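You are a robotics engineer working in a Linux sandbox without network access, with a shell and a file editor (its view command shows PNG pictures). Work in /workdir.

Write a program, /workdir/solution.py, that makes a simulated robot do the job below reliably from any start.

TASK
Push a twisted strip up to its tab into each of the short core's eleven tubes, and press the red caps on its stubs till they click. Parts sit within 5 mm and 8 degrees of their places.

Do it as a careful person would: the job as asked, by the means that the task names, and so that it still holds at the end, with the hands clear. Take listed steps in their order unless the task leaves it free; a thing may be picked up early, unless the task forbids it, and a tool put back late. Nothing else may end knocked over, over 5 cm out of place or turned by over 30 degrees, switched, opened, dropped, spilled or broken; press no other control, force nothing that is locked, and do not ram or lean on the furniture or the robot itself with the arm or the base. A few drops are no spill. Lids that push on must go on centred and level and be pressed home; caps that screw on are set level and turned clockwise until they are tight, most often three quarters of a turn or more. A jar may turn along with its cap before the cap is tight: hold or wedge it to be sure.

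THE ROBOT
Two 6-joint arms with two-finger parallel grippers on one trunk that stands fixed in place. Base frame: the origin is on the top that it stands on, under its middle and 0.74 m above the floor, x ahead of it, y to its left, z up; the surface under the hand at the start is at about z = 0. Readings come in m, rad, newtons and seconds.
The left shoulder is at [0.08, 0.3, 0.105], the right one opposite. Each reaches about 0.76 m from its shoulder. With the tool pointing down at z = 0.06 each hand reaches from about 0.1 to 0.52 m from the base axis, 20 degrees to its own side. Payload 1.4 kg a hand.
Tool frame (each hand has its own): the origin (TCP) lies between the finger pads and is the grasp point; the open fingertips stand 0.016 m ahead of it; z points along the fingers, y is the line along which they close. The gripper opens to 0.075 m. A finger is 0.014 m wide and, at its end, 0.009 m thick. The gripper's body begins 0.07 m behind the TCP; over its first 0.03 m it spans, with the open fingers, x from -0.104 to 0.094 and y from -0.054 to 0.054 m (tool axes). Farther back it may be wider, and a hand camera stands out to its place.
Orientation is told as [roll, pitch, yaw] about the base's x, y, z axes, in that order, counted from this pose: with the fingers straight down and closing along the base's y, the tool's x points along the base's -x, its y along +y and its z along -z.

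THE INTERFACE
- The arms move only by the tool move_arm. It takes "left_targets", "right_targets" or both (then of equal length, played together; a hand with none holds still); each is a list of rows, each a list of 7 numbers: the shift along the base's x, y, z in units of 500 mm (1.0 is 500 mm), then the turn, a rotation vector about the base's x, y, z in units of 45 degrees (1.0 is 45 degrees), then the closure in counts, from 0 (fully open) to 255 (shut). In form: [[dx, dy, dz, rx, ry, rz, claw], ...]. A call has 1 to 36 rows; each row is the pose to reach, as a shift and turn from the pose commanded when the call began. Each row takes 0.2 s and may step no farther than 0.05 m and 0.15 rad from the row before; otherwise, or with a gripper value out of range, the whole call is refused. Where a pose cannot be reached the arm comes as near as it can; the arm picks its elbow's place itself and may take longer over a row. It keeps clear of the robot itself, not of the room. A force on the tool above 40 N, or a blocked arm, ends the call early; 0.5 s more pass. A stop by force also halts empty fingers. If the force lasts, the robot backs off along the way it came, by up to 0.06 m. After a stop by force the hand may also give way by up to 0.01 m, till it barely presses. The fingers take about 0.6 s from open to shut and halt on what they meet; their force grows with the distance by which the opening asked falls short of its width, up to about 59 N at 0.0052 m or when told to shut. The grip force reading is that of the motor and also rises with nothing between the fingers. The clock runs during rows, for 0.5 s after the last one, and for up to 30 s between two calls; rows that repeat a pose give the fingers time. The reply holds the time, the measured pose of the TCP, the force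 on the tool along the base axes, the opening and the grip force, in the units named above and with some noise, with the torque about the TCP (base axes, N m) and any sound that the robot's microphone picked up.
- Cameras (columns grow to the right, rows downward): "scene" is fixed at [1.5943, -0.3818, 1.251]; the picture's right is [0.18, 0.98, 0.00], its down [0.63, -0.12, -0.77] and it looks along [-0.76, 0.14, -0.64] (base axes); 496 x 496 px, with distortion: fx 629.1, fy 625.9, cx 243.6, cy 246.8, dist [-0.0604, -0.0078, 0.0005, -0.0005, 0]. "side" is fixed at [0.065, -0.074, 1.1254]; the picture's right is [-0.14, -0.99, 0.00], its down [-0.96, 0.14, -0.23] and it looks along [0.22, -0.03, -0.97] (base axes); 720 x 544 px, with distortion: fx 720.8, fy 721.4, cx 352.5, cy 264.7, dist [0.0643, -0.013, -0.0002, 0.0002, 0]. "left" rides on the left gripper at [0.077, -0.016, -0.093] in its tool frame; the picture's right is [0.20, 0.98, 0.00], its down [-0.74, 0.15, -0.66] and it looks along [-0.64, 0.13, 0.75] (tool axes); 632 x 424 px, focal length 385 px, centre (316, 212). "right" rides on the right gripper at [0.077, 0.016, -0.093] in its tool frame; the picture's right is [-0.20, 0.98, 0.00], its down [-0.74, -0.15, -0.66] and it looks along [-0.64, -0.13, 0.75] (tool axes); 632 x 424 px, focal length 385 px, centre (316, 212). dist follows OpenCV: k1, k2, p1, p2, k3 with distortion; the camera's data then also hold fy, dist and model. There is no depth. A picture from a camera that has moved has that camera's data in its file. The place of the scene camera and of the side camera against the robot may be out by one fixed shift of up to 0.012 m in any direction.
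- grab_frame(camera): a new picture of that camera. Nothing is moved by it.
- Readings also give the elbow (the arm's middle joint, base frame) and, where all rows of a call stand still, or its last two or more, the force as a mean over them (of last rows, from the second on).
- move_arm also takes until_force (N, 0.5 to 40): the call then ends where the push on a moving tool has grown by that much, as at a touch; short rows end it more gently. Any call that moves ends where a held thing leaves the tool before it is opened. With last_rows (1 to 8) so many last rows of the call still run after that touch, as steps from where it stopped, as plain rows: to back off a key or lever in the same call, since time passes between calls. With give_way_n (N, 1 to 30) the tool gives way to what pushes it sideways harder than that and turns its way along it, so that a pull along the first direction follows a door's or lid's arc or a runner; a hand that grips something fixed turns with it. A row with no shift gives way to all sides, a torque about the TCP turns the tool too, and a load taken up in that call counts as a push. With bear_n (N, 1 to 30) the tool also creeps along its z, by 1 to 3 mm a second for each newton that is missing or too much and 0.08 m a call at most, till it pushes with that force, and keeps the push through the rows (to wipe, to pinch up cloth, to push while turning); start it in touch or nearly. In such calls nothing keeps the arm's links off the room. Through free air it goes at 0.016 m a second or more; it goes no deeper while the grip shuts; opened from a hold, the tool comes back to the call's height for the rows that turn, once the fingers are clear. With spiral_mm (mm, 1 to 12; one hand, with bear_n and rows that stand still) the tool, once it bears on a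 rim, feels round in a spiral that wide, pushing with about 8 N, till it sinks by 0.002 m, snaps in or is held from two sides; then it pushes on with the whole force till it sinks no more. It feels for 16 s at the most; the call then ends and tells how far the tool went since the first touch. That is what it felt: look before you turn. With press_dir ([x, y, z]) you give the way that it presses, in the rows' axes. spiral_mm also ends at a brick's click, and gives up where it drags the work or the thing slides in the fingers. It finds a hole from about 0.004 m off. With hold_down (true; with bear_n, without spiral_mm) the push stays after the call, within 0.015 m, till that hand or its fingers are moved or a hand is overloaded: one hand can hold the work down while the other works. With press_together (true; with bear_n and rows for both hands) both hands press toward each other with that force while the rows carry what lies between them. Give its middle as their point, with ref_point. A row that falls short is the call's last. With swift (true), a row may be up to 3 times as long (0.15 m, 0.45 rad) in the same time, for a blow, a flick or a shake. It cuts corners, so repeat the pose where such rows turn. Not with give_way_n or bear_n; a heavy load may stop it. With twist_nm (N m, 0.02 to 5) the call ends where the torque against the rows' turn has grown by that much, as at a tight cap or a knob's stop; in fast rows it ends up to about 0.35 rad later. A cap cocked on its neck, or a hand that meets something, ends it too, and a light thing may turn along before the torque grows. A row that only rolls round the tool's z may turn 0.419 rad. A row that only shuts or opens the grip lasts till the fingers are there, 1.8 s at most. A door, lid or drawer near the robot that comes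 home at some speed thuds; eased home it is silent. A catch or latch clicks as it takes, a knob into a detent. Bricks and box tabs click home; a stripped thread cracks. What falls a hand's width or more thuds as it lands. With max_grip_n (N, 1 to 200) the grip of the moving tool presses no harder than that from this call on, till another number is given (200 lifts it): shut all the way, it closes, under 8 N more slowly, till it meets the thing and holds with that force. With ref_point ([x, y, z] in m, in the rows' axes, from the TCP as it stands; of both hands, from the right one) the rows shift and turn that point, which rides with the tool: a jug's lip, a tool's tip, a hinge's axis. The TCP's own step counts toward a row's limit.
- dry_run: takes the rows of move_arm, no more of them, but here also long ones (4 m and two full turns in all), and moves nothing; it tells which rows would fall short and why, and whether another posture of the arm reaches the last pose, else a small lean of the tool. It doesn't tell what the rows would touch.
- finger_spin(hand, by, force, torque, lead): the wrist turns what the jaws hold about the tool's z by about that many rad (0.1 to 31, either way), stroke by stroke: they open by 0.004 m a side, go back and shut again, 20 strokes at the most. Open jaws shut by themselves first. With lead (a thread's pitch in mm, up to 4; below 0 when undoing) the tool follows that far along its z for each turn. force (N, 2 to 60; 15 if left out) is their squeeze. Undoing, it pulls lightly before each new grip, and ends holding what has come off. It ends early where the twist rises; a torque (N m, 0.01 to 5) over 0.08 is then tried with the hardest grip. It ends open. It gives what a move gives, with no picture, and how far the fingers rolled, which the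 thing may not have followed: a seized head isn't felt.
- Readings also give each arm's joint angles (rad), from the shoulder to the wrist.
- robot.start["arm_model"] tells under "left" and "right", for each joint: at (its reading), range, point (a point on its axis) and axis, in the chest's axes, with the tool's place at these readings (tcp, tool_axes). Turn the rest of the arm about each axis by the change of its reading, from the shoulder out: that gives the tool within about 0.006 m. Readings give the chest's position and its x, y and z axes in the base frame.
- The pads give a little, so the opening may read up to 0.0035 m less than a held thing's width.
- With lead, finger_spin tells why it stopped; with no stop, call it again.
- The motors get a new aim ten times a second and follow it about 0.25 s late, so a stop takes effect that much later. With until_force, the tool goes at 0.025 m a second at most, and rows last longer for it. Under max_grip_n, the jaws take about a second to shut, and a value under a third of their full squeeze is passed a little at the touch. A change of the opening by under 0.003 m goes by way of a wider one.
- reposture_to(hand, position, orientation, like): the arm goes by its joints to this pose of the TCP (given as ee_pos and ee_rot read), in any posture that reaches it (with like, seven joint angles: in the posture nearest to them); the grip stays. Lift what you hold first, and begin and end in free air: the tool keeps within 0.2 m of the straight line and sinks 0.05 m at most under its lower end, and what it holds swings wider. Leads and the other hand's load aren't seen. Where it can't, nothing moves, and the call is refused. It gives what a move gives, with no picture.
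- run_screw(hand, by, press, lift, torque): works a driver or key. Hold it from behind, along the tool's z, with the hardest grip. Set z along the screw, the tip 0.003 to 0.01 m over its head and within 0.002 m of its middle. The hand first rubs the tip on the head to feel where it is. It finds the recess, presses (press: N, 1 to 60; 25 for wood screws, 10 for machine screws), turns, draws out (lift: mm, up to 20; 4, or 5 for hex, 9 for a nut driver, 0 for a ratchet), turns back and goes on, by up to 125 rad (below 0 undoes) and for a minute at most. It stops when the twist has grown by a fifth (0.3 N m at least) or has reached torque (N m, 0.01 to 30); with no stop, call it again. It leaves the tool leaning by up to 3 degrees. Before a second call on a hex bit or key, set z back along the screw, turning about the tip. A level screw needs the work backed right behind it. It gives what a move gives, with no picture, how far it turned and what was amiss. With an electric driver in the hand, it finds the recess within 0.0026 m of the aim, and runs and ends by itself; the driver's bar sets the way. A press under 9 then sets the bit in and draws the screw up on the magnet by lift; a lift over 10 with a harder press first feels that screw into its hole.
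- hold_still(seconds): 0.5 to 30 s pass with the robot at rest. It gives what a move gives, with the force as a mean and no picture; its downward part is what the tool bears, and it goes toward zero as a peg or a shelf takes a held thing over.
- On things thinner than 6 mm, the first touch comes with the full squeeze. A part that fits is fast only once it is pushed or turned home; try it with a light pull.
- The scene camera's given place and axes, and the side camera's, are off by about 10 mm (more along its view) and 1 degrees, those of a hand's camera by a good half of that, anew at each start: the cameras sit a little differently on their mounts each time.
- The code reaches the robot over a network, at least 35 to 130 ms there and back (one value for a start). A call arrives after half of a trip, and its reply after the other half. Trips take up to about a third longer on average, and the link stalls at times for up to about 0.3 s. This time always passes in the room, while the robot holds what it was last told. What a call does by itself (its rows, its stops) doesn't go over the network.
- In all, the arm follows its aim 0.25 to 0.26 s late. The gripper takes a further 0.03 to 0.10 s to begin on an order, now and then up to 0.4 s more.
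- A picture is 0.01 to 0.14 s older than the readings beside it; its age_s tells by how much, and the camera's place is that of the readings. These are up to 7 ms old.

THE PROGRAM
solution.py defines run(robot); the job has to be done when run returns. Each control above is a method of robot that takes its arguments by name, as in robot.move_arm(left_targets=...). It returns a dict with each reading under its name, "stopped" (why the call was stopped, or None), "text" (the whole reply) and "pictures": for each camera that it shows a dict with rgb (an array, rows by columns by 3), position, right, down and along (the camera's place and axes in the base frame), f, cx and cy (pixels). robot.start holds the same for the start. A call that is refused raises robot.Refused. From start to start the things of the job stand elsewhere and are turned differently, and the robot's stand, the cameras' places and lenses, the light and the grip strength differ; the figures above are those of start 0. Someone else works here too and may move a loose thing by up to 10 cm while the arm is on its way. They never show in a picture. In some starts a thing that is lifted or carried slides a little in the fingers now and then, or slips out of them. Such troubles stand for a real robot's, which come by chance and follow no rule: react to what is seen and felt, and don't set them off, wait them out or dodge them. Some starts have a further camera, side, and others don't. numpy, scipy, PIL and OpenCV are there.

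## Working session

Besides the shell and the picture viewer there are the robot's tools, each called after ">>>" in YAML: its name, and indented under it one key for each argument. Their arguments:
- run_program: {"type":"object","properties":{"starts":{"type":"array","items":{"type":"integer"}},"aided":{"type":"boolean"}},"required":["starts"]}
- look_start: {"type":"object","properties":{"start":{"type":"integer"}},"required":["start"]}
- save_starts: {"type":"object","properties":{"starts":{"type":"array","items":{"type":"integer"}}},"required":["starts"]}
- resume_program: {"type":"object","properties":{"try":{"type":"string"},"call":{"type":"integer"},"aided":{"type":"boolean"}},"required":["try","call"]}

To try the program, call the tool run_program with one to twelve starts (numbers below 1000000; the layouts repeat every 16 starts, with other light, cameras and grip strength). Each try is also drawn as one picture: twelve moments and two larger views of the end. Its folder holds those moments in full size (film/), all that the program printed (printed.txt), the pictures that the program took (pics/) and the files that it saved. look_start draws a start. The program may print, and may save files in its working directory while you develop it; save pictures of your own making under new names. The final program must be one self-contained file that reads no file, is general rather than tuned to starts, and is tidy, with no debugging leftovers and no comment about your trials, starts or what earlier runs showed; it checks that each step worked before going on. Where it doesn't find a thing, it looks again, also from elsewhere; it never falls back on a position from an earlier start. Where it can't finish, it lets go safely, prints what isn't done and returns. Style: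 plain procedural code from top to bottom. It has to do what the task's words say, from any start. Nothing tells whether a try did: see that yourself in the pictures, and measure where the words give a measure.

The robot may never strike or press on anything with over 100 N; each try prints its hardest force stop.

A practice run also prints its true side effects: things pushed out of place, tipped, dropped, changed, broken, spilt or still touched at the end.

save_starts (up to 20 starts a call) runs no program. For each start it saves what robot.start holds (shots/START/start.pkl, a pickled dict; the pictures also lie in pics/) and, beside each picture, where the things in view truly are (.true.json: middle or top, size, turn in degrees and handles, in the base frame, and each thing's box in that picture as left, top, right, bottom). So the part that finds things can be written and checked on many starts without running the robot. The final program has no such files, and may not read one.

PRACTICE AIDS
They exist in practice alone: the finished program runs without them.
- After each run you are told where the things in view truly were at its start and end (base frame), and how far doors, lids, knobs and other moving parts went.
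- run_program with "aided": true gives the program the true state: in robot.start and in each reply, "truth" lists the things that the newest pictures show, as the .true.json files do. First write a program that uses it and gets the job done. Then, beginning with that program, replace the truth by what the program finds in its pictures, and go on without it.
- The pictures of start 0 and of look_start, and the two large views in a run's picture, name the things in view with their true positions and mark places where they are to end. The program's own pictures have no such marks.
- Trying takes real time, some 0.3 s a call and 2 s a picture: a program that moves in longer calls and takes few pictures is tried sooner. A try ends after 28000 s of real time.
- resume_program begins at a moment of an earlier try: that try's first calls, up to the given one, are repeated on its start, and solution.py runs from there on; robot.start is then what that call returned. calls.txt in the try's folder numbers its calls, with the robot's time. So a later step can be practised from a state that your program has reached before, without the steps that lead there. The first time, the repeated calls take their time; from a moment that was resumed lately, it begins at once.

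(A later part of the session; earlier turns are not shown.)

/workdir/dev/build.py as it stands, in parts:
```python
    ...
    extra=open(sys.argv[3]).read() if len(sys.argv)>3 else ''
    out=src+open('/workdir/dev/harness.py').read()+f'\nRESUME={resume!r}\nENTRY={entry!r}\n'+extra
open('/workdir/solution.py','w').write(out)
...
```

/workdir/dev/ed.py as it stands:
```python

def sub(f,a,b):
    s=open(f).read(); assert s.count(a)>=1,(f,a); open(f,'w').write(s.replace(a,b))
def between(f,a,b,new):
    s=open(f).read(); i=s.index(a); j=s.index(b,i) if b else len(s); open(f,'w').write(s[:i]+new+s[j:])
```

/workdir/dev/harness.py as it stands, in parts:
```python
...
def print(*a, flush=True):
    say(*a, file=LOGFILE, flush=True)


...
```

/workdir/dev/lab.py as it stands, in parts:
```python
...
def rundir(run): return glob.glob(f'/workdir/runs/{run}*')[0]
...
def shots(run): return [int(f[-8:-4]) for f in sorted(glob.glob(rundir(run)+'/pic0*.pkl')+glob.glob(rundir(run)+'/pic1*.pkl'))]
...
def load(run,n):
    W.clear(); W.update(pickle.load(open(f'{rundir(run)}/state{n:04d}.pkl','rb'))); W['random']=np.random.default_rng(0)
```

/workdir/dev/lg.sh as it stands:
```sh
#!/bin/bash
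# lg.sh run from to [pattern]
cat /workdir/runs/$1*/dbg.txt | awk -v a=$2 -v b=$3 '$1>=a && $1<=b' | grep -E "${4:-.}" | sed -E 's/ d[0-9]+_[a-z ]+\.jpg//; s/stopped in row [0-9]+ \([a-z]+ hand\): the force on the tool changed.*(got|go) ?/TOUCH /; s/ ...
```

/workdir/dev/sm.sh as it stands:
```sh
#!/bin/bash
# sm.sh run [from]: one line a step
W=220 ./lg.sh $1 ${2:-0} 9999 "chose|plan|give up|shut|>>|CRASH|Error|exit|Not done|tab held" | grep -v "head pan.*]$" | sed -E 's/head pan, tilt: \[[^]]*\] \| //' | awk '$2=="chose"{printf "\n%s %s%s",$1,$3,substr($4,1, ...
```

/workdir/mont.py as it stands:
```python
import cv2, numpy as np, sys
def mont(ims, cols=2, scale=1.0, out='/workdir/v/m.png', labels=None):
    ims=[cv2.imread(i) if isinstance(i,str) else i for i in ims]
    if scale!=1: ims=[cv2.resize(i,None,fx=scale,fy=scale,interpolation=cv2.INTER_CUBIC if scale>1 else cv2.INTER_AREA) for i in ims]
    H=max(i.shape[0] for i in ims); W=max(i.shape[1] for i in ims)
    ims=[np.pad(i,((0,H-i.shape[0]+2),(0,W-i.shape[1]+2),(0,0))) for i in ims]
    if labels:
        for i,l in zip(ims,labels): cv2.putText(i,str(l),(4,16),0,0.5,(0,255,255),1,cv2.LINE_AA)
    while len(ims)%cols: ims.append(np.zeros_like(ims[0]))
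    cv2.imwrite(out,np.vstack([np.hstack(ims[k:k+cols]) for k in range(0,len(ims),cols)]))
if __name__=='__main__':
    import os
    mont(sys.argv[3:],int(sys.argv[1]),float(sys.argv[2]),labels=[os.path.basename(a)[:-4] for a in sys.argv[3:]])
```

```bash
cd /workdir/dev; cat > caps.py <<'E'
import sys
exec(open('/workdir/dev/lab.py').read())
run=sys.argv[1]; seen=[]
for n in shots(run):
    e=pickle.load(open(f'{rundir(run)}/pic{n:04d}.pkl','rb'))
    for x in e['truth'] or []:
        c=np.array(x['centre'])
        if x['name'][0]=='r' and (c[2]<0.03 or not any(e['W']['held'].values())):
            k=[s for s in seen if np.linalg.norm(s[0]-c)<0.002 and abs(s[1]-x['tilt'])<5]
            if k: k[0][3]=n
            else: seen.append([c,x['tilt'],n,n])
for s in seen: print(s)
E
python caps.py 046_start147; ./sm.sh 046_start147; python caps.py 046_start154;  ./sm.sh 046_start154
```

```text
[array([ 0.339, -0.087,  0.01 ]), 0, 5, 55]
[array([ 0.293, -0.222,  0.01 ]), 0, 5, 55]
[array([ 0.356, -0.074,  0.01 ]), 0, 77, 984]
[array([ 0.108, -0.207,  0.01 ]), 0, 77, 984]
 [51 every row is] [52 every row is] [53 every row is]
53 10r* [56 every row is] [57 every row is] [58 every row is] [59 every row is] (0.02,-8,15,1,0.003,0.027,-67) 0.0057 [74 every row is] [75 every row is]
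75 10r [78 every row is] [79 every row is] (-0.063,16,-3,1,0.003,0.026,30) 0.0015 s [115 right hand would] [116 right hand would]
116 9l* (0.005,0,5,-1,0.007,0.027,47) 0.0073
134 9r (-0.063,0,5,1,0.005,0.014,0) 0.0015 s s [189 right hand would] [190 right hand would]
190 8l* [196 right hand would] [197 right hand would] [198 right hand would] [199 right hand would] [200 right hand would] [201 right hand would] [202 right hand would] [203 right hand would] [204 right hand would] [205 right hand would] [206 right hand would]
206 8l* [211 right hand would]
211 8l* [214 right hand would] [215 right hand would] (-0.063,16,25,-1,0.003,0.026,31) 0.0007 [233 right hand would] [234 right hand would] [235 right hand would]
235 8l* (-0.063,0,15,-1,0.007,0.015,1) 0.0007
252 capN* NoneNone
259 8r (-0.063,0,15,1,0.001,0.014,-1) 0.0006 s [293 every row is]
293 7r (-0.063,0,15,1,0.005,0.014,0) 0.0008 s s
338 6l (-0.063,0,15,1,0.001,0.014,0) 0.0009 s s s
396 5l (-0.063,24,15,1,0.001,0.023,22) 0.0006 s s s [449 every row is] [450 every row is]
450 4r* [453 every row is] [454 every row is] [455 right hand would] [456 right hand would] [457 every row is] [458 every row is] [459 every row is] [460 every row is] [461 every row is] [462 every row is] [463 right hand would] [464 right hand would] [465 right hand would] [466 right hand would] [467 right hand would] [468 every row is] [469 every row is] [470 every row is] [471 every row is] [472 every row is] [473 every row is] [474 every row is] [475 right hand would] [476 right hand would] [477 every row is] [478 every row is] [479 every row is] [480 every row is] [481 every row is] (-0.063,0,15,-1,0.007,0.015,-3) 0.0012
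498 4r* [501 every row is] [502 every row is] [503 left hand would] [504 left hand would] [505 left hand would] [506 left hand would] [507 left hand would] (-0.063,0,15,-1,0.007,0.014,1) 0.001
524 4r (-0.063,-8,15,1,0.005,0.017,7) 0.0008 s
559 3l (-0.063,0,15,1,0.005,0.014,0) 0.001 s s s [615 right hand would] [616 right hand would] [617 right hand would] [618 right hand would] [619 right hand would]
619 2l* [622 right hand would] [623 right hand would] [624 every row is] [625 every row is] [626 every row is] [627 every row is] (-0.063,0,15,-1,0.003,0.035,-90) 0.023
645 2r [649 every row is] [650 every row is] [651 every row is] [652 every row is] [653 left hand would] [654 left hand would] [655 left hand would] [656 left hand would] [657 every row is] [658 every row is] [659 every row is] [660 every row is] [661 left hand would] [662 left hand would] [663 left hand would] [664 left hand would] [665 left hand would] [666 left hand would] [667 left hand would] (-0.018,0,5,1,0.007,0.027,-59) 0.0079 [682 every row is] [683 every row is] [684 every row is] [685 every row is]
685 2r* [688 every row is] (-0.063,8,15,1,0.003,0.035,-84) [693 TOUCH  ] 0.022 s
723 1l* (-0.063,-24,-3,1,0.001,0.024,-24) 0.0007 s [786 every row is] [787 every row is]
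787 0l* [790 every row is] [791 every row is] [792 every row is] [793 every row is] [794 every row is] [795 every row is] [796 every row is] [797 every row is] (0.05,40,15,1,0.007,0.027,69) 0.0073 [813 every row is] [814 every row is] [815 every row is] [816 every row is]
816 0l* [819 every row is] (-0.063,-8,15,1,0.005,0.035,83) 0.022 s s
Not done: the left stub has no cap.
Not done: the right stub has no cap.
[array([ 0.158, -0.08 ,  0.01 ]), 0, 5, 133]
[array([ 0.251, -0.158,  0.01 ]), 0, 5, 133]
[array([ 0.158, -0.074,  0.01 ]), 0, 166, 940]
[array([-2.434, -0.787, -0.73 ]), 180, 166, 1069]
[array([0.365, 0.03 , 0.081]), 0, 968, 1069]
 [55 right hand would] [56 every row is] [57 every row is] [58 every row is] [59 every row is] [60 every row is] [61 every row is] [62 every row is] [63 every row is] [64 right hand would] [65 every row is]
65 10r* (-0.063,-16,5,1,0.005,0.019,13) 0.0012 [85 every row is] [86 every row is] [87 left hand would] [88 left hand would] [89 left hand would] [90 left hand would] [91 left hand would] [92 left hand would] [93 every row is] [94 every row is] [95 every row is] [96 left hand would] [97 left hand would] [98 left hand would] [99 left hand would]
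99 10l* [105 right hand would] [106 right hand would] [107 every row is] [108 every row is] [109 every row is] [110 every row is] [111 every row is] [112 every row is] [113 every row is] [114 right hand would] [115 right hand would] [116 every row is] [117 every row is] [118 every row is] [119 every row is]
119 10r* NoneNone [123 every row is] [124 every row is] [125 left hand would] [126 left hand would] [127 left hand would] [128 left hand would] [129 every row is] [130 every row is]
130 10l* [134 every row is] [135 every row is] [136 every row is] [137 every row is] [138 every row is] [139 every row is] (-0.063,0,35,-1,0.005,0.032,-49) [147 heard: thud, thud,] 0.0007 [157 every row is] [158 right hand would] [159 right hand would] [160 right hand would] [161 right hand would] [162 right hand would] [163 right hand would]
163 10r* [167 every row is] [168 every row is] [169 every row is] [170 every row is] [171 every row is] (-0.063,0,5,1,0.005,0.014,0) 0.0014 [191 every row is] [192 every row is]
192 10r [195 every row is] (-0.063,24,5,1,0.005,0.024,-24) [201 TOUCH  ] 0.0008 s s
242 9r (-0.063,8,15,1,0.001,0.029,39) 0.0009 s s
282 8r
294 8r (-0.063,16,5,1,0.001,0.031,44) 0.0009 s s s
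353 7r (-0.063,0,15,1,0.005,0.015,-2) 0.0012 s
387 6r* [390 every row is] (-0.063,0,15,-1,0.007,0.014,0) 0.0012
404 6r (-0.063,0,15,1,0.005,0.014,0) 0.0013 s s s
461 5l* [464 every row is] (-0.025,0,15,-1,0.007,0.027,-89) 0.0079
481 5r (-0.063,0,15,1,0.007,0.035,90) 0.0225 s s s
542 4l (-0.063,0,15,1,0.001,0.015,1) 0.0009 s
576 3l (-0.063,0,15,1,0.001,0.014,0) 0.0007 s [612 every row is] [613 every row is]
613 2l (-0.063,24,5,1,0.001,0.023,23) 0.0009 s [649 right hand would] [650 right hand would]
650 1l* [653 every row is] [654 every row is] (-0.063,-8,35,-1,0.001,0.029,-40) 0.001
670 1r (-0.063,0,15,1,0.005,0.014,-1) 0.0011 s [704 right OOR: row] [705 right OOR: row] [706 right OOR: row] [707 right OOR: row] s [709 right OOR: row] s s
738 0r (-0.063,-16,5,1,0.005,0.025,27) 0.001 s s s s s s s s s s s [937 every row is] [938 every row is]
938 cap0 [941 every row is] [942 every row is] (20,30,0.046,0.0)False 0.0227 [963 heard: snap ]
Not done: the right stub has no cap.
```

```bash
cd /workdir/dev; sed -i 's/            else:\n                extra/XX/' harness.py; python - <<'E'
from ed import *
sub('harness.py','''            else:
                extra =''','''            elif name != "dry_run":
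                extra =''')
E
W=170 ./lg.sh 046_start154 130 156 | grep -vE "every row|would fall"; W=170 ./lg.sh 046_start147 53 74 | grep -vE "every row|would fall"; cd ../runs; python /workdir/mont.py 2 0.6 046_start154/d013[0-9]*.jpg 046_start154/d016[0-9]*.jpg 046_start147/d005*.jpg 046_start147/d007*.jpg
```

```text
130 chose 10 left [0.193,-0.111,0.009] 166.5 -53.95 True 
133 scan True 194.9 [0.194,-0.112,0.009] 166.5 -49.37
139 plan 0.001228 (-0.063, 0, 35, -1, 0.005, 0.032, -49) True 
146 down 2.084 [-2.3,4.7,0.1] [-1.9, 1.9, 11.1] 
147   >> heard: thud, thud, thud
147 at grasp [0.1,4.2,-3.7,-1.5,1.4,1.3] 
148 shut 0.0007 52.4 True [-1.6,-2.5,-2.0,-0.3,0.9,0.8] 
153 down 0.978 [1.3,0.2,0.0] [-0.1, -0.7, 6.3] 
154 laid [0.209,-0.129,0.01] 78.88 -1.527e-13 0.0007 
156 sim 369.9 real 974 cpu 190
53 chose 10 right [0.325,-0.163,0.009] 90.97 -76.71 True 
55 close True 227.5 [0.328,-0.161,0.009] 91.15 -75.32
59 plan -0.0008632 (0.02, -8, 15, 1, 0.003, 0.027, -67) True 
64 down 1.213 [-0.514,-0.679,-0.082] [-1.8, 0.2, 8.7] 
65 at grasp [0.1,0.1,-1.7,0.2,-0.0,-0.0] 
66 shut 0.0057 56.2 True [0.0,-0.1,-1.8,0.2,-0.0,-0.0] 
70 down 0.7772 [-0.643,0.202,0.0] [-1.8, 2.8, 20.6] 
71 laid [0.2,-0.447,0.007] -91.82 -67.32 0.0056 
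73 sim 206.3 real 522 cpu 76
```

View /workdir/v/m.png

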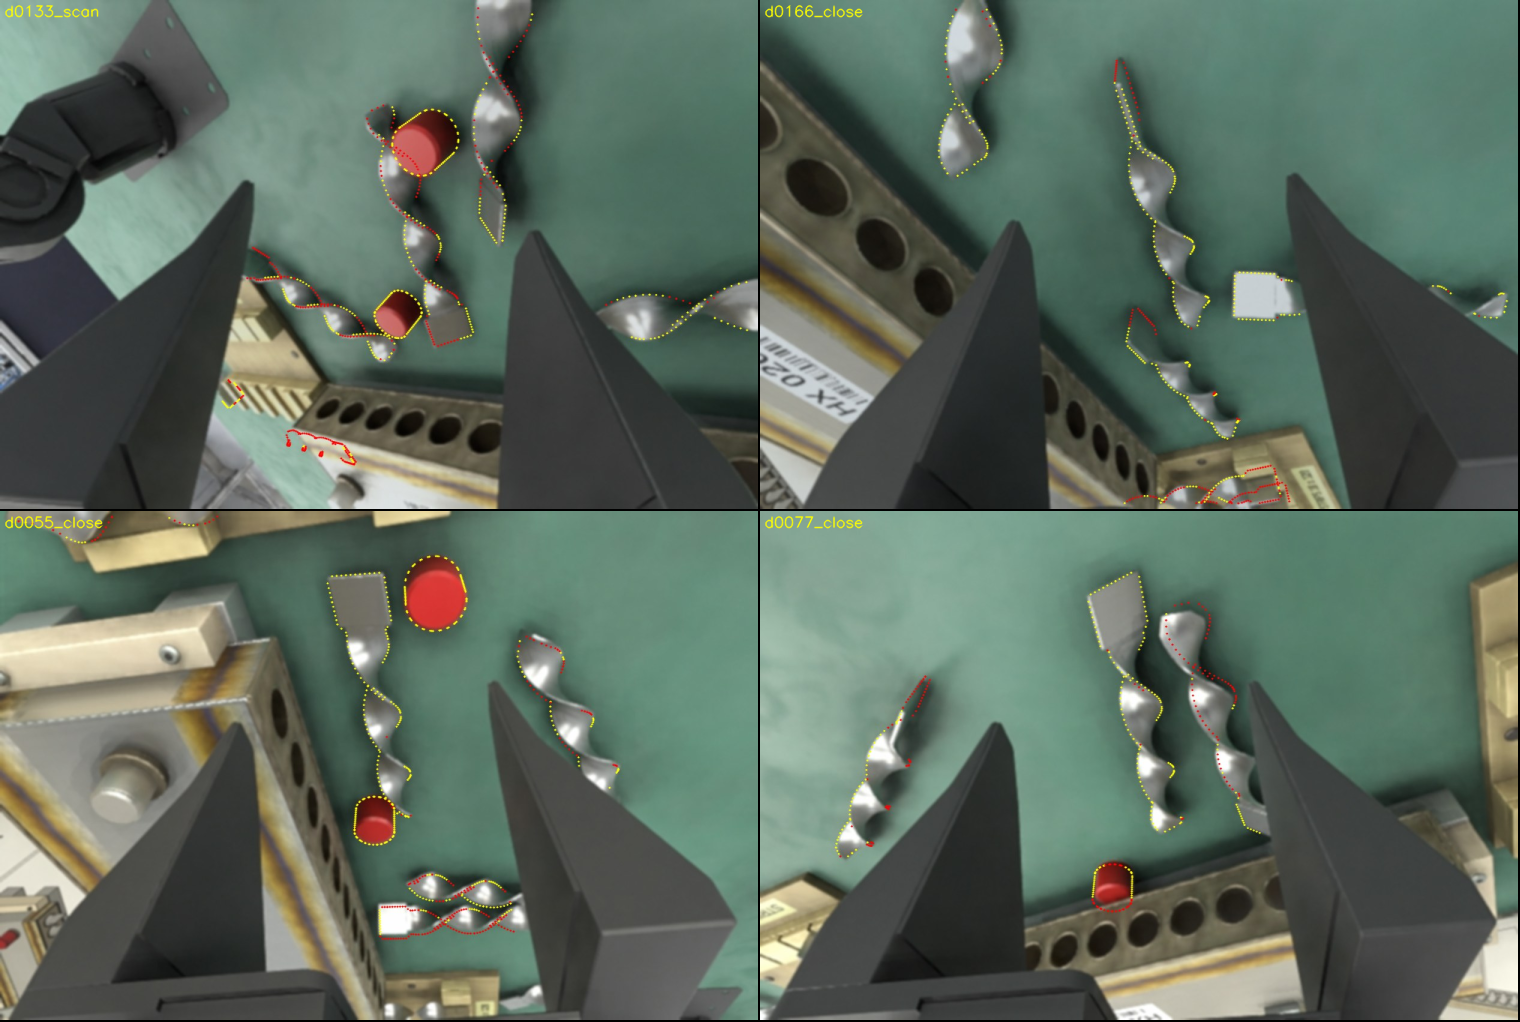

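```bash
cd /workdir/dev; cat ../runs/04[36]_*/dbg.txt ../runs/036_*/dbg.txt | awk '$2=="plan" && $4 ~ /^\(/ {p=$4 $5 $6 $7 $8 $9} $2=="shut"{print p, $3}' | grep -v "^(-0.063" | awk -F'[(, ]' 'NF>8{print $6, $3, $4, $NF}' | sort | awk '{a[$1]=a[$1] " " $4*1000 "(" $2 "," $3 ")"} END{for(k in a) print k ":" a[k]}' | cut -c1-900; for s in 157 159 152 151; do W=150 ./lg.sh 046_start$s 0 9999 "force on the|give up|OOR|out of reach" | grep -vE "every row|would fall"; echo; done
```

```text
0.007: 3.7(-16,5) 5(-8,15) 7.6(0,-3) 8.4(0,-3) 8.4(0,-3) 8.6(0,-3) 7.6(0,15) 7.7(0,15) 7.7(0,15) 7.7(0,15) 7.7(0,15) 7.8(0,15) 7.9(0,15) 7.9(0,15) 7.9(0,15) 7.9(0,15) 7.9(0,15) 8(0,15) 8.2(0,15) 7.3(0,5) 7.5(0,5) 7.6(0,5) 7.7(0,5) 7.7(0,5) 7.8(0,5) 7.8(0,5) 7.8(0,5) 7.8(0,5) 7.8(0,5) 7.9(0,5) 7.9(0,5) 7.9(0,5) 7.9(0,5) 8(0,5) 8(0,5) 8(0,5) 8(0,5) 8(0,5) 8(0,5) 8(0,5) 8(0,5) 8(0,5) 8.1(0,5) 8.2(0,5) 8.2(0,5) 8.3(0,5) 8.3(0,5) 8.3(0,5) 8.4(0,5) 8.5(0,5) 8.6(0,5) 8.1(16,15) 7.3(40,15) 7.6(40,15) 8.3(40,15) 8.7(8,25) 8.9(8,25) 3.4(8,5)
0.003: 3.1(-16,15) 3.4(-24,5) 2.6(-32,5) 5.3(-8,15) 5.7(-8,15) 6(-8,15) 8.6(0,-3) 7.2(0,15) 7(0,25) 3.1(24,-3) 3.5(24,-3) 4.4(24,5) 4.5(24,5) 7.2(8,5)
224 give up True [0.214,-0.262,0.054] 
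414   >> TOUCH 
701 give up True [0.21,-0.1,0.054] 
712   >> the force on the tool passed its limit at 45 N 
779 give up False [0.259,-0.16,0.082] 
904   >> the force on the tool passed its limit at 46 N 
910   >> TOUCH 

200   >> the force on the tool passed its limit at 40 N 
238 give up True [0.185,0.108,0.08] 
361   >> TOUCH 
371   >> TOUCH 
459   >> the force on the tool passed its limit at 41 N 
559   >> TOUCH 
720   >> TOUCH 

112 give up False [0.216,-0.17,0.032] 

584   >> the force on the tool passed its limit at 40 N 
```

```bash
cd /workdir/dev; W=130 ./lg.sh 046_start154 700 900 "tab|squared|OOR|>>|sim" | grep -vE "every row|would fall" | head -90
```

```text
704   >> right OOR: row 5 (row 5: the arm would meet the other arm; short by 0.004 m and 0.0 rad)
705   >> right OOR: row 1 (row 1: the arm would meet the other arm; short by 0.007 m and 0.0 rad)
706   >> right OOR: row 1 (row 1: the arm would meet the other arm; short by 0.007 m and 0.0 rad)
707   >> right OOR: row 1 (row 1: the arm would meet the other arm; short by 0.008 m and 0.0 rad)
708 tab held True 0.0008 [-4.0,-1.3,-4.6,0.0,-0.1,0.2] 
709   >> right OOR: row 1 (row 1: the arm would meet the other arm; short by 0.004 m and 0.0 rad)
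709 squared True [-0.2, 0.5, 1.2] [1.2,-1.3,-8.3,0.0,-0.1,0.2] 
713 tab True 0.8417 [-2.0,0.6,-1.4,-8.6,-0.0,0.0] [(0.357, 0.042, 10)]
720 tab held True 0.0006 [-0.299,-0.855,0.158,0.172,-0.108,0.103] 
721 squared True [-2.0, -1.5, 3.4] [3.3,-0.7,-2.2,0.3,0.5,-0.8] 
725 tab True 0.9758 [-0.2,-0.1,-1.5,5.8,-0.0,0.0] [(0.359, 0.043, 5)]
733 tab held True 0.0006 [-1.3,0.3,-0.9,-0.3,-0.5,-0.2] 
734 squared True [-13.8, -0.5, 24.6] [-0.017,-0.302,-0.182,0.213,0.527,-0.386] 
738 tab True 0.9072 [-0.3,0.6,-1.5,-0.9,-0.0,-0.0] [(0.359, 0.043, 2)]
738 sim 1411.8 real 2749 cpu 466
769 tab held True 0.0011 [-0.083,0.015,0.527,0.022,-0.353,0.119] 
770 squared True [-3.1, 0.4, 6.0] [1.6,-1.3,-1.9,-0.3,1.0,-0.2] 
774 tab True 0.9468 [-2.5,-0.7,-1.5,11.0,-0.0,-0.0] [(0.356, 0.042, 11)]
781 tab held True 0.0007 [-0.755,-0.028,-0.355,0.235,0.195,-0.002] 
782 squared True [-1.3, 1.3, 4.4] [2.9,-1.4,-1.2,0.2,0.2,-0.2] 
786 tab True 0.7693 [0.6,0.6,-1.5,-5.5,-0.0,0.0] [(0.359, 0.043, 7)]
791 tab held True 0.0008 [0.38,-0.265,0.603,0.278,-0.021,-0.016] 
792 squared True [-2.3, 0.0, 4.2] [4.0,-1.3,-2.0,-0.0,0.5,-0.4] 
796 tab True 0.9586 [0.1,-0.1,-1.4,4.2,-0.0,0.0] [(0.359, 0.043, 3)]
796 sim 1502.5 real 2879 cpu 483
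796 sim 1502.5 real 2879 cpu 483
799 tab True 0.8463 [0.7,0.3,-1.5,3.2,-0.0,-0.1] [(0.359, 0.043, 3)]
799 sim 1510.4 real 2887 cpu 485
801 tab True 0.8922 [0.2,1.1,-1.3,-2.2,0.0,0.0] [(0.359, 0.043, 2)]
801 sim 1512.9 real 2892 cpu 487
804 tab True 0.8701 [0.6,-1.4,-1.5,6.5,-0.0,0.1] [(0.359, 0.043, 174)]
813 tab held True 0.0005 [-0.285,-0.177,0.129,-0.129,-0.215,-0.1] 
814 squared True [-8.0, -0.9, 14.8] [1.9,-1.1,-1.5,-0.0,0.3,-0.3] 
818 tab True 0.8874 [-0.3,0.6,-1.5,5.7,-0.0,0.0] [(0.359, 0.043, 175)]
825 tab held True 0.0008 [1.2,-0.4,1.3,-0.2,-0.0,0.0] 
826 squared True [-2.9, 0.5, 3.3] [3.4,-1.7,-1.9,-0.0,1.0,-0.4] 
830 tab True 0.9117 [-0.0,-0.5,-1.4,4.8,-0.0,-0.0] [(0.359, 0.043, 176)]
837 tab held True 0.0008 [0.12,-0.613,-0.235,0.099,-0.137,0.118] 
838 squared True [-2.7, 0.4, 4.3] [3.7,-1.0,-2.1,0.2,0.6,-0.1] 
842 tab True 0.7779 [-0.0,0.8,-1.4,-4.6,-0.0,-0.0] [(0.359, 0.043, 174)]
851 tab held True 0.0012 [-0.833,0.212,-0.596,0.098,-0.151,-0.585] 
852 squared True [-14.2, -1.5, 22.8] [0.078,-0.44,-0.103,-0.093,0.692,0.248] 
856 tab True 0.7724 [-0.1,1.2,-1.5,0.7,-0.0,0.0] [(0.359, 0.043, 180)]
856 sim 1590.5 real 2994 cpu 497
859 tab True 0.8594 [0.6,0.8,-1.5,-2.3,-0.0,-0.1] [(0.359, 0.043, 2)]
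859 sim 1597.7 real 3003 cpu 499
862 tab True 0.8643 [0.0,-0.5,-1.3,1.0,-0.0,-0.0] [(0.359, 0.043, 0)]
862 sim 1605.1 real 3014 cpu 500
864 tab True 0.8229 [-0.0,-1.1,-1.4,-0.5,-0.0,-0.0] [(0.359, 0.043, 1)]
864 sim 1607.7 real 3019 cpu 502
866 tab True 0.9239 [0.1,0.1,-1.4,1.0,-0.0,-0.0] [(0.359, 0.043, 180)]
866 sim 1610.6 real 3024 cpu 504
868 tab True 0.8749 [-0.1,-0.7,-1.4,9.7,-0.0,0.0] [(0.359, 0.042, 9)]
874 tab held True 0.0009 [0.327,0.584,0.143,0.294,-0.003,-0.25] 
875 squared True [-8.2, 1.1, 8.9] [2.2,-2.1,-0.9,0.1,0.9,-0.2] 
879 tab True 0.8508 [-0.3,-0.7,-1.4,15.1,-0.0,-0.0] [(0.359, 0.042, 15)]
887 tab held True 0.0011 [0.069,-0.759,-0.287,0.146,-0.056,0.159] 
888 squared True [-5.4, 1.1, 8.3] [3.2,-2.1,-1.9,0.4,1.1,-0.7] 
892 tab True 0.6579 [0.2,0.4,-1.4,-8.1,-0.0,0.1] [(0.359, 0.042, 9)]
894 tab True 0.8585 [0.6,0.8,-1.5,-9.2,-0.0,-0.0] [(0.359, 0.042, 9)]
900 tab held True 0.0007 [0.12,-0.169,0.304,0.007,-0.099,0.161] 
```

```bash
cd /workdir/dev; wc -l p*.py; cat p1_base.py
```

```text
   202 p1_base.py
   252 p2_see.py
   226 p3_strip.py
   194 p4_map.py
   336 p5_move.py
    94 p6_find.py
   329 p7_strips.py
   355 p8_insert.py
   286 p9_caps.py
   134 p9_main.py
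  2408 total
"""Push eleven twisted strips into the short core's tubes, then press the red caps onto its stubs.

The hand cameras calibrate both arms on the core and map the loose parts. One hand holds a strip
by its tab while the other hand's camera guides it into the tube.
"""
import functools
import itertools
import math

import cv2
import numpy as np
from scipy.spatial import cKDTree
from scipy.spatial.distance import cdist
from scipy.spatial.transform import Rotation

HANDS = ("left", "right")
SIDE = {"left": 1.0, "right": -1.0}
OTHER = {"left": "right", "right": "left"}
EX, EY, EZ = np.eye(3)
DOWN = np.diag([-1.0, 1.0, -1.0])
DEG = np.pi / 180

# The arm: link lengths, the forearm's bend, the tool's offset from the roll axis; joint ranges and the rest posture.
UPPER, FORE, BEND, WRIST, TOOL, CRANK = 0.264, 0.2522, 0.2402, 0.074, 0.166, 0.0443
Q_LOW = np.array([-2.0, -1.535, 0.035, -1.535, -1.535, -2.059])
Q_HIGH = np.array([2.0, 2.059, 3.054, 1.535, 1.535, 2.059])
REST = np.array([0.0, -0.45, 1.55, 1.4, 0.0, 0.0])
FULL_OPENING, FINGER_TIP = 0.075, 0.013
# A finger's cross-sections in the tool frame: z, the x of its sloping back, its thickness.
FINGER = np.array([(0.012, -0.006, 0.0025), (-0.014, -0.027, 0.007), (-0.033, -0.043, 0.0145),
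                   (-0.048, -0.062, 0.021), (-0.058, -0.097, 0.027), (-0.070, -0.097, 0.029)])

# The core. Its frame lies in the middle mouth, with x along the tubes and z up.
TUBES, TUBE_PITCH, TUBE_RADIUS, TUBE_Z = 11, 0.028, 0.0105, 0.045
MOUTHS = np.outer(5 - np.arange(TUBES), EY) * TUBE_PITCH
LABEL, SEAMS, SEAM_END = (0.0476, 0.0778, -0.0901, -0.0198, 0.0214), (0.0165, 0.111), 0.1607
STUBS, STUB_TOP, COLLAR_TOP, CORE_TOP = np.array([(0.0565, 0.135), (0.0565, -0.135)]), 0.0855, 0.071, 0.067
# Boxes in its frame, with z from the table: body, brackets, clamp, capped stubs; the racks' plates and combs.
FIXTURES = np.array([[(0, 0.128), (-0.166, 0.166), (0, CORE_TOP)], [(0, 0.115), (-0.192, 0.192), (0, 0.03)],
                     [(0.085, 0.17), (0.025, 0.078), (0, 0.1)]]
                    + [[(x - 0.012, x + 0.012), (y - 0.012, y + 0.012), (0, 0.09)] for x, y in STUBS]
                    + [[x, y, (0, z)] for y in ((0.196, 0.405), (-0.372, -0.196))
                       for x, z in (((-0.105, 0.069), 0.008), ((-0.075, -0.047), 0.025), ((0.01, 0.056), 0.029))])
RACKED_Z, WALL = 0.03, 0.6

# All that the program knows: readings, commands, calibration and the map of the parts.
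W = {}


# ---------------------------------------------------------------- geometry

def rot(v):
    x, y, z = map(float, v)
    angle = math.hypot(x, y, z) + 1e-30
    x, y, z, c, s, k = x / angle, y / angle, z / angle, math.cos(angle), math.sin(angle), 1 - math.cos(angle)
    return np.array([(c + x * x * k, x * y * k - z * s, x * z * k + y * s),
                     (x * y * k + z * s, c + y * y * k, y * z * k - x * s),
                     (x * z * k - y * s, y * z * k + x * s, c + z * z * k)])


def rotvec(R):
    axis, cosine = np.array([R[2, 1] - R[1, 2], R[0, 2] - R[2, 0], R[1, 0] - R[0, 1]]) / 2, (R.trace() - 1) / 2
    sine = math.hypot(*axis) + 1e-30
    return axis * (math.atan2(sine, cosine) / sine) if cosine > -0.99 else Rotation.from_matrix(R).as_rotvec()


def pose(R=np.eye(3), p=(0, 0, 0)):
    T = np.zeros((4, 4))
    T[:3, :3], T[:3, 3], T[3, 3] = R, p, 1
    return T


def inv(T):
    return pose(T[:3, :3].T, -T[:3, :3].T @ T[:3, 3])


def apply(T, X):
    return np.asarray(X) @ T[:3, :3].T + T[:3, 3]


def nudge(T, x):
    """T moved by a shift and a turn that are given in its own axes."""
    return T @ pose(rot(x[3:6]), x[:3])


def gap(A, B):
    """The shift and turn, in A's axes, that lead from A to B."""
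    D = inv(A) @ B
    return np.r_[D[:3, 3], rotvec(D[:3, :3])]


def shifted(T, d):
    return pose(T[:3, :3], T[:3, 3] + d)


def unit(v):
    return v / (np.linalg.norm(v, axis=-1, keepdims=True) + 1e-12)


def heading(T):
    return np.arctan2(T[1, 0], T[0, 0])


def wrap(a, period=2 * np.pi):
    return (a + period / 2) % period - period / 2


# ---------------------------------------------------------------- kinematics

def arm_chain(h, q):
    """The tool's pose, and the shoulder, elbow, pitch joint and wrist centre."""
    pitch = q[1] + q[2] + q[3]
    angles = np.array([q[1], q[1] + q[2] - BEND, pitch])
    lengths = np.array([UPPER, FORE, WRIST])
    out = 0.02 + np.r_[0, np.cumsum(lengths * np.sin(angles))]
    up = 0.105 + np.r_[0, np.cumsum(lengths * np.cos(angles))]
    places = np.c_[0.06 + out * np.cos(q[0]), 0.3 * SIDE[h] + out * np.sin(q[0]), up]
    R = rot(EZ * q[0]) @ rot(EY * pitch) @ rot(EX * q[4]) @ rot(EZ * q[5])
    return pose(R, places[3] + R @ (CRANK, 0, TOOL)), places


def fk(h, q):
    return arm_chain(h, q)[0]


def ik(h, T):
    """Joint angles for a tool pose, whatever their ranges; None where it is too far."""
    x, y, z = (T[:3] @ (-CRANK, 0, -TOOL, 1) - (0.06, 0.3 * SIDE[h], 0.105)).tolist()
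    turn = math.atan2(y, x)
    M = rot((0, 0, -turn)) @ T[:3, :3]
    pitch = math.atan2(M[0, 2], M[2, 2]) % (2 * np.pi)
    out, up = math.hypot(x, y) - 0.02 - WRIST * math.sin(pitch), z - WRIST * math.cos(pitch)
    c = (out ** 2 + up ** 2 - UPPER ** 2 - FORE ** 2) / (2 * UPPER * FORE)
    if abs(c) >= 1:
        return None
    elbow = math.acos(c)
    shoulder = math.atan2(out, up) - math.atan2(FORE * math.sin(elbow), UPPER + FORE * c)
    return np.array([turn, shoulder, elbow + BEND, pitch - shoulder - elbow - BEND,
                     math.atan2(-M[1, 2], math.hypot(M[1, 0], M[1, 1])), math.atan2(M[1, 0], M[1, 1])])


def read_pose(h):
    r = W["reply"]
    return pose(Rotation.from_euler("xyz", r[h + "_ee_rot"]).as_matrix() @ DOWN, r[h + "_ee_pos"])


def given_pose(picture):
    u, _, vt = np.linalg.svd(np.c_[picture["right"], picture["down"], picture["along"]])
    return pose(u @ vt, picture["position"])


# ---------------------------------------------------------------- calibration
# Unknowns: for each arm six joint offsets and six errors of its camera's mount; the core's x, y, yaw.

def offsets(h, x=None):
    k = 12 * HANDS.index(h)
    return (W["cal"] if x is None else x)[k:k + 6]


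def mount(h, x=None):
    k = 12 * HANDS.index(h) + 6
    return nudge(W["mount"][h], (W["cal"] if x is None else x)[k:k + 6])


def camera_pose(h, q, x=None):
    return fk(h, q + offsets(h, x)) @ mount(h, x)


def core_pose(x=None):
    cx, cy, yaw = (W["cal"] if x is None else x)[24:]
    return pose(rot(EZ * yaw), (cx, cy, TUBE_Z))


def start_calibration(start):
    arm = np.r_[np.array([0.7, 1.2, 1.0, 1.5, 1.6, 1.6]) * DEG, 0.004, 0.004, 0.008, [0.5 * DEG] * 3]
    W["mount"] = {h: inv(read_pose(h)) @ given_pose(start["pictures"][h]) for h in HANDS}
    W["cal"] = np.r_[np.zeros(24), 0.33, -0.1, 0.0]
    W["cov"] = np.diag(np.r_[arm, arm, 0.3, 0.3, 0.3] ** 2)
    W["tints"] = {h: [] for h in HANDS}


def slopes(f, x):
    return np.array([(f(x + 1e-6 * e) - f(x - 1e-6 * e)) / 2e-6 for e in np.eye(len(x))]).T


def learn(residual, noise):
    """An iterated Kalman update of the calibration from a residual that should be zero."""
    x = W["cal"]
    for _ in range(3):
        J = slopes(residual, x)
        gain = W["cov"] @ J.T @ np.linalg.inv(J @ W["cov"] @ J.T + noise)
        x = W["cal"] - gain @ (residual(x) + J @ (W["cal"] - x))
    keep = np.eye(len(x)) - gain @ J
    W["cal"], W["cov"] = x, keep @ W["cov"] @ keep.T + gain @ noise @ gain.T


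def joint_play(view, T):
    """The covariance that the joints' play gives to a pose T measured in this view."""
    h, q = view["hand"], view["q"]
    seen = inv(camera_pose(h, q)) @ T
    J = slopes(lambda d: gap(T, camera_pose(h, q + d) @ seen), np.zeros(6))
    return J @ np.diag((np.array([0.2, 0.1, 0.1, 0.15, 0.2, 0.2]) * DEG) ** 2) @ J.T
```

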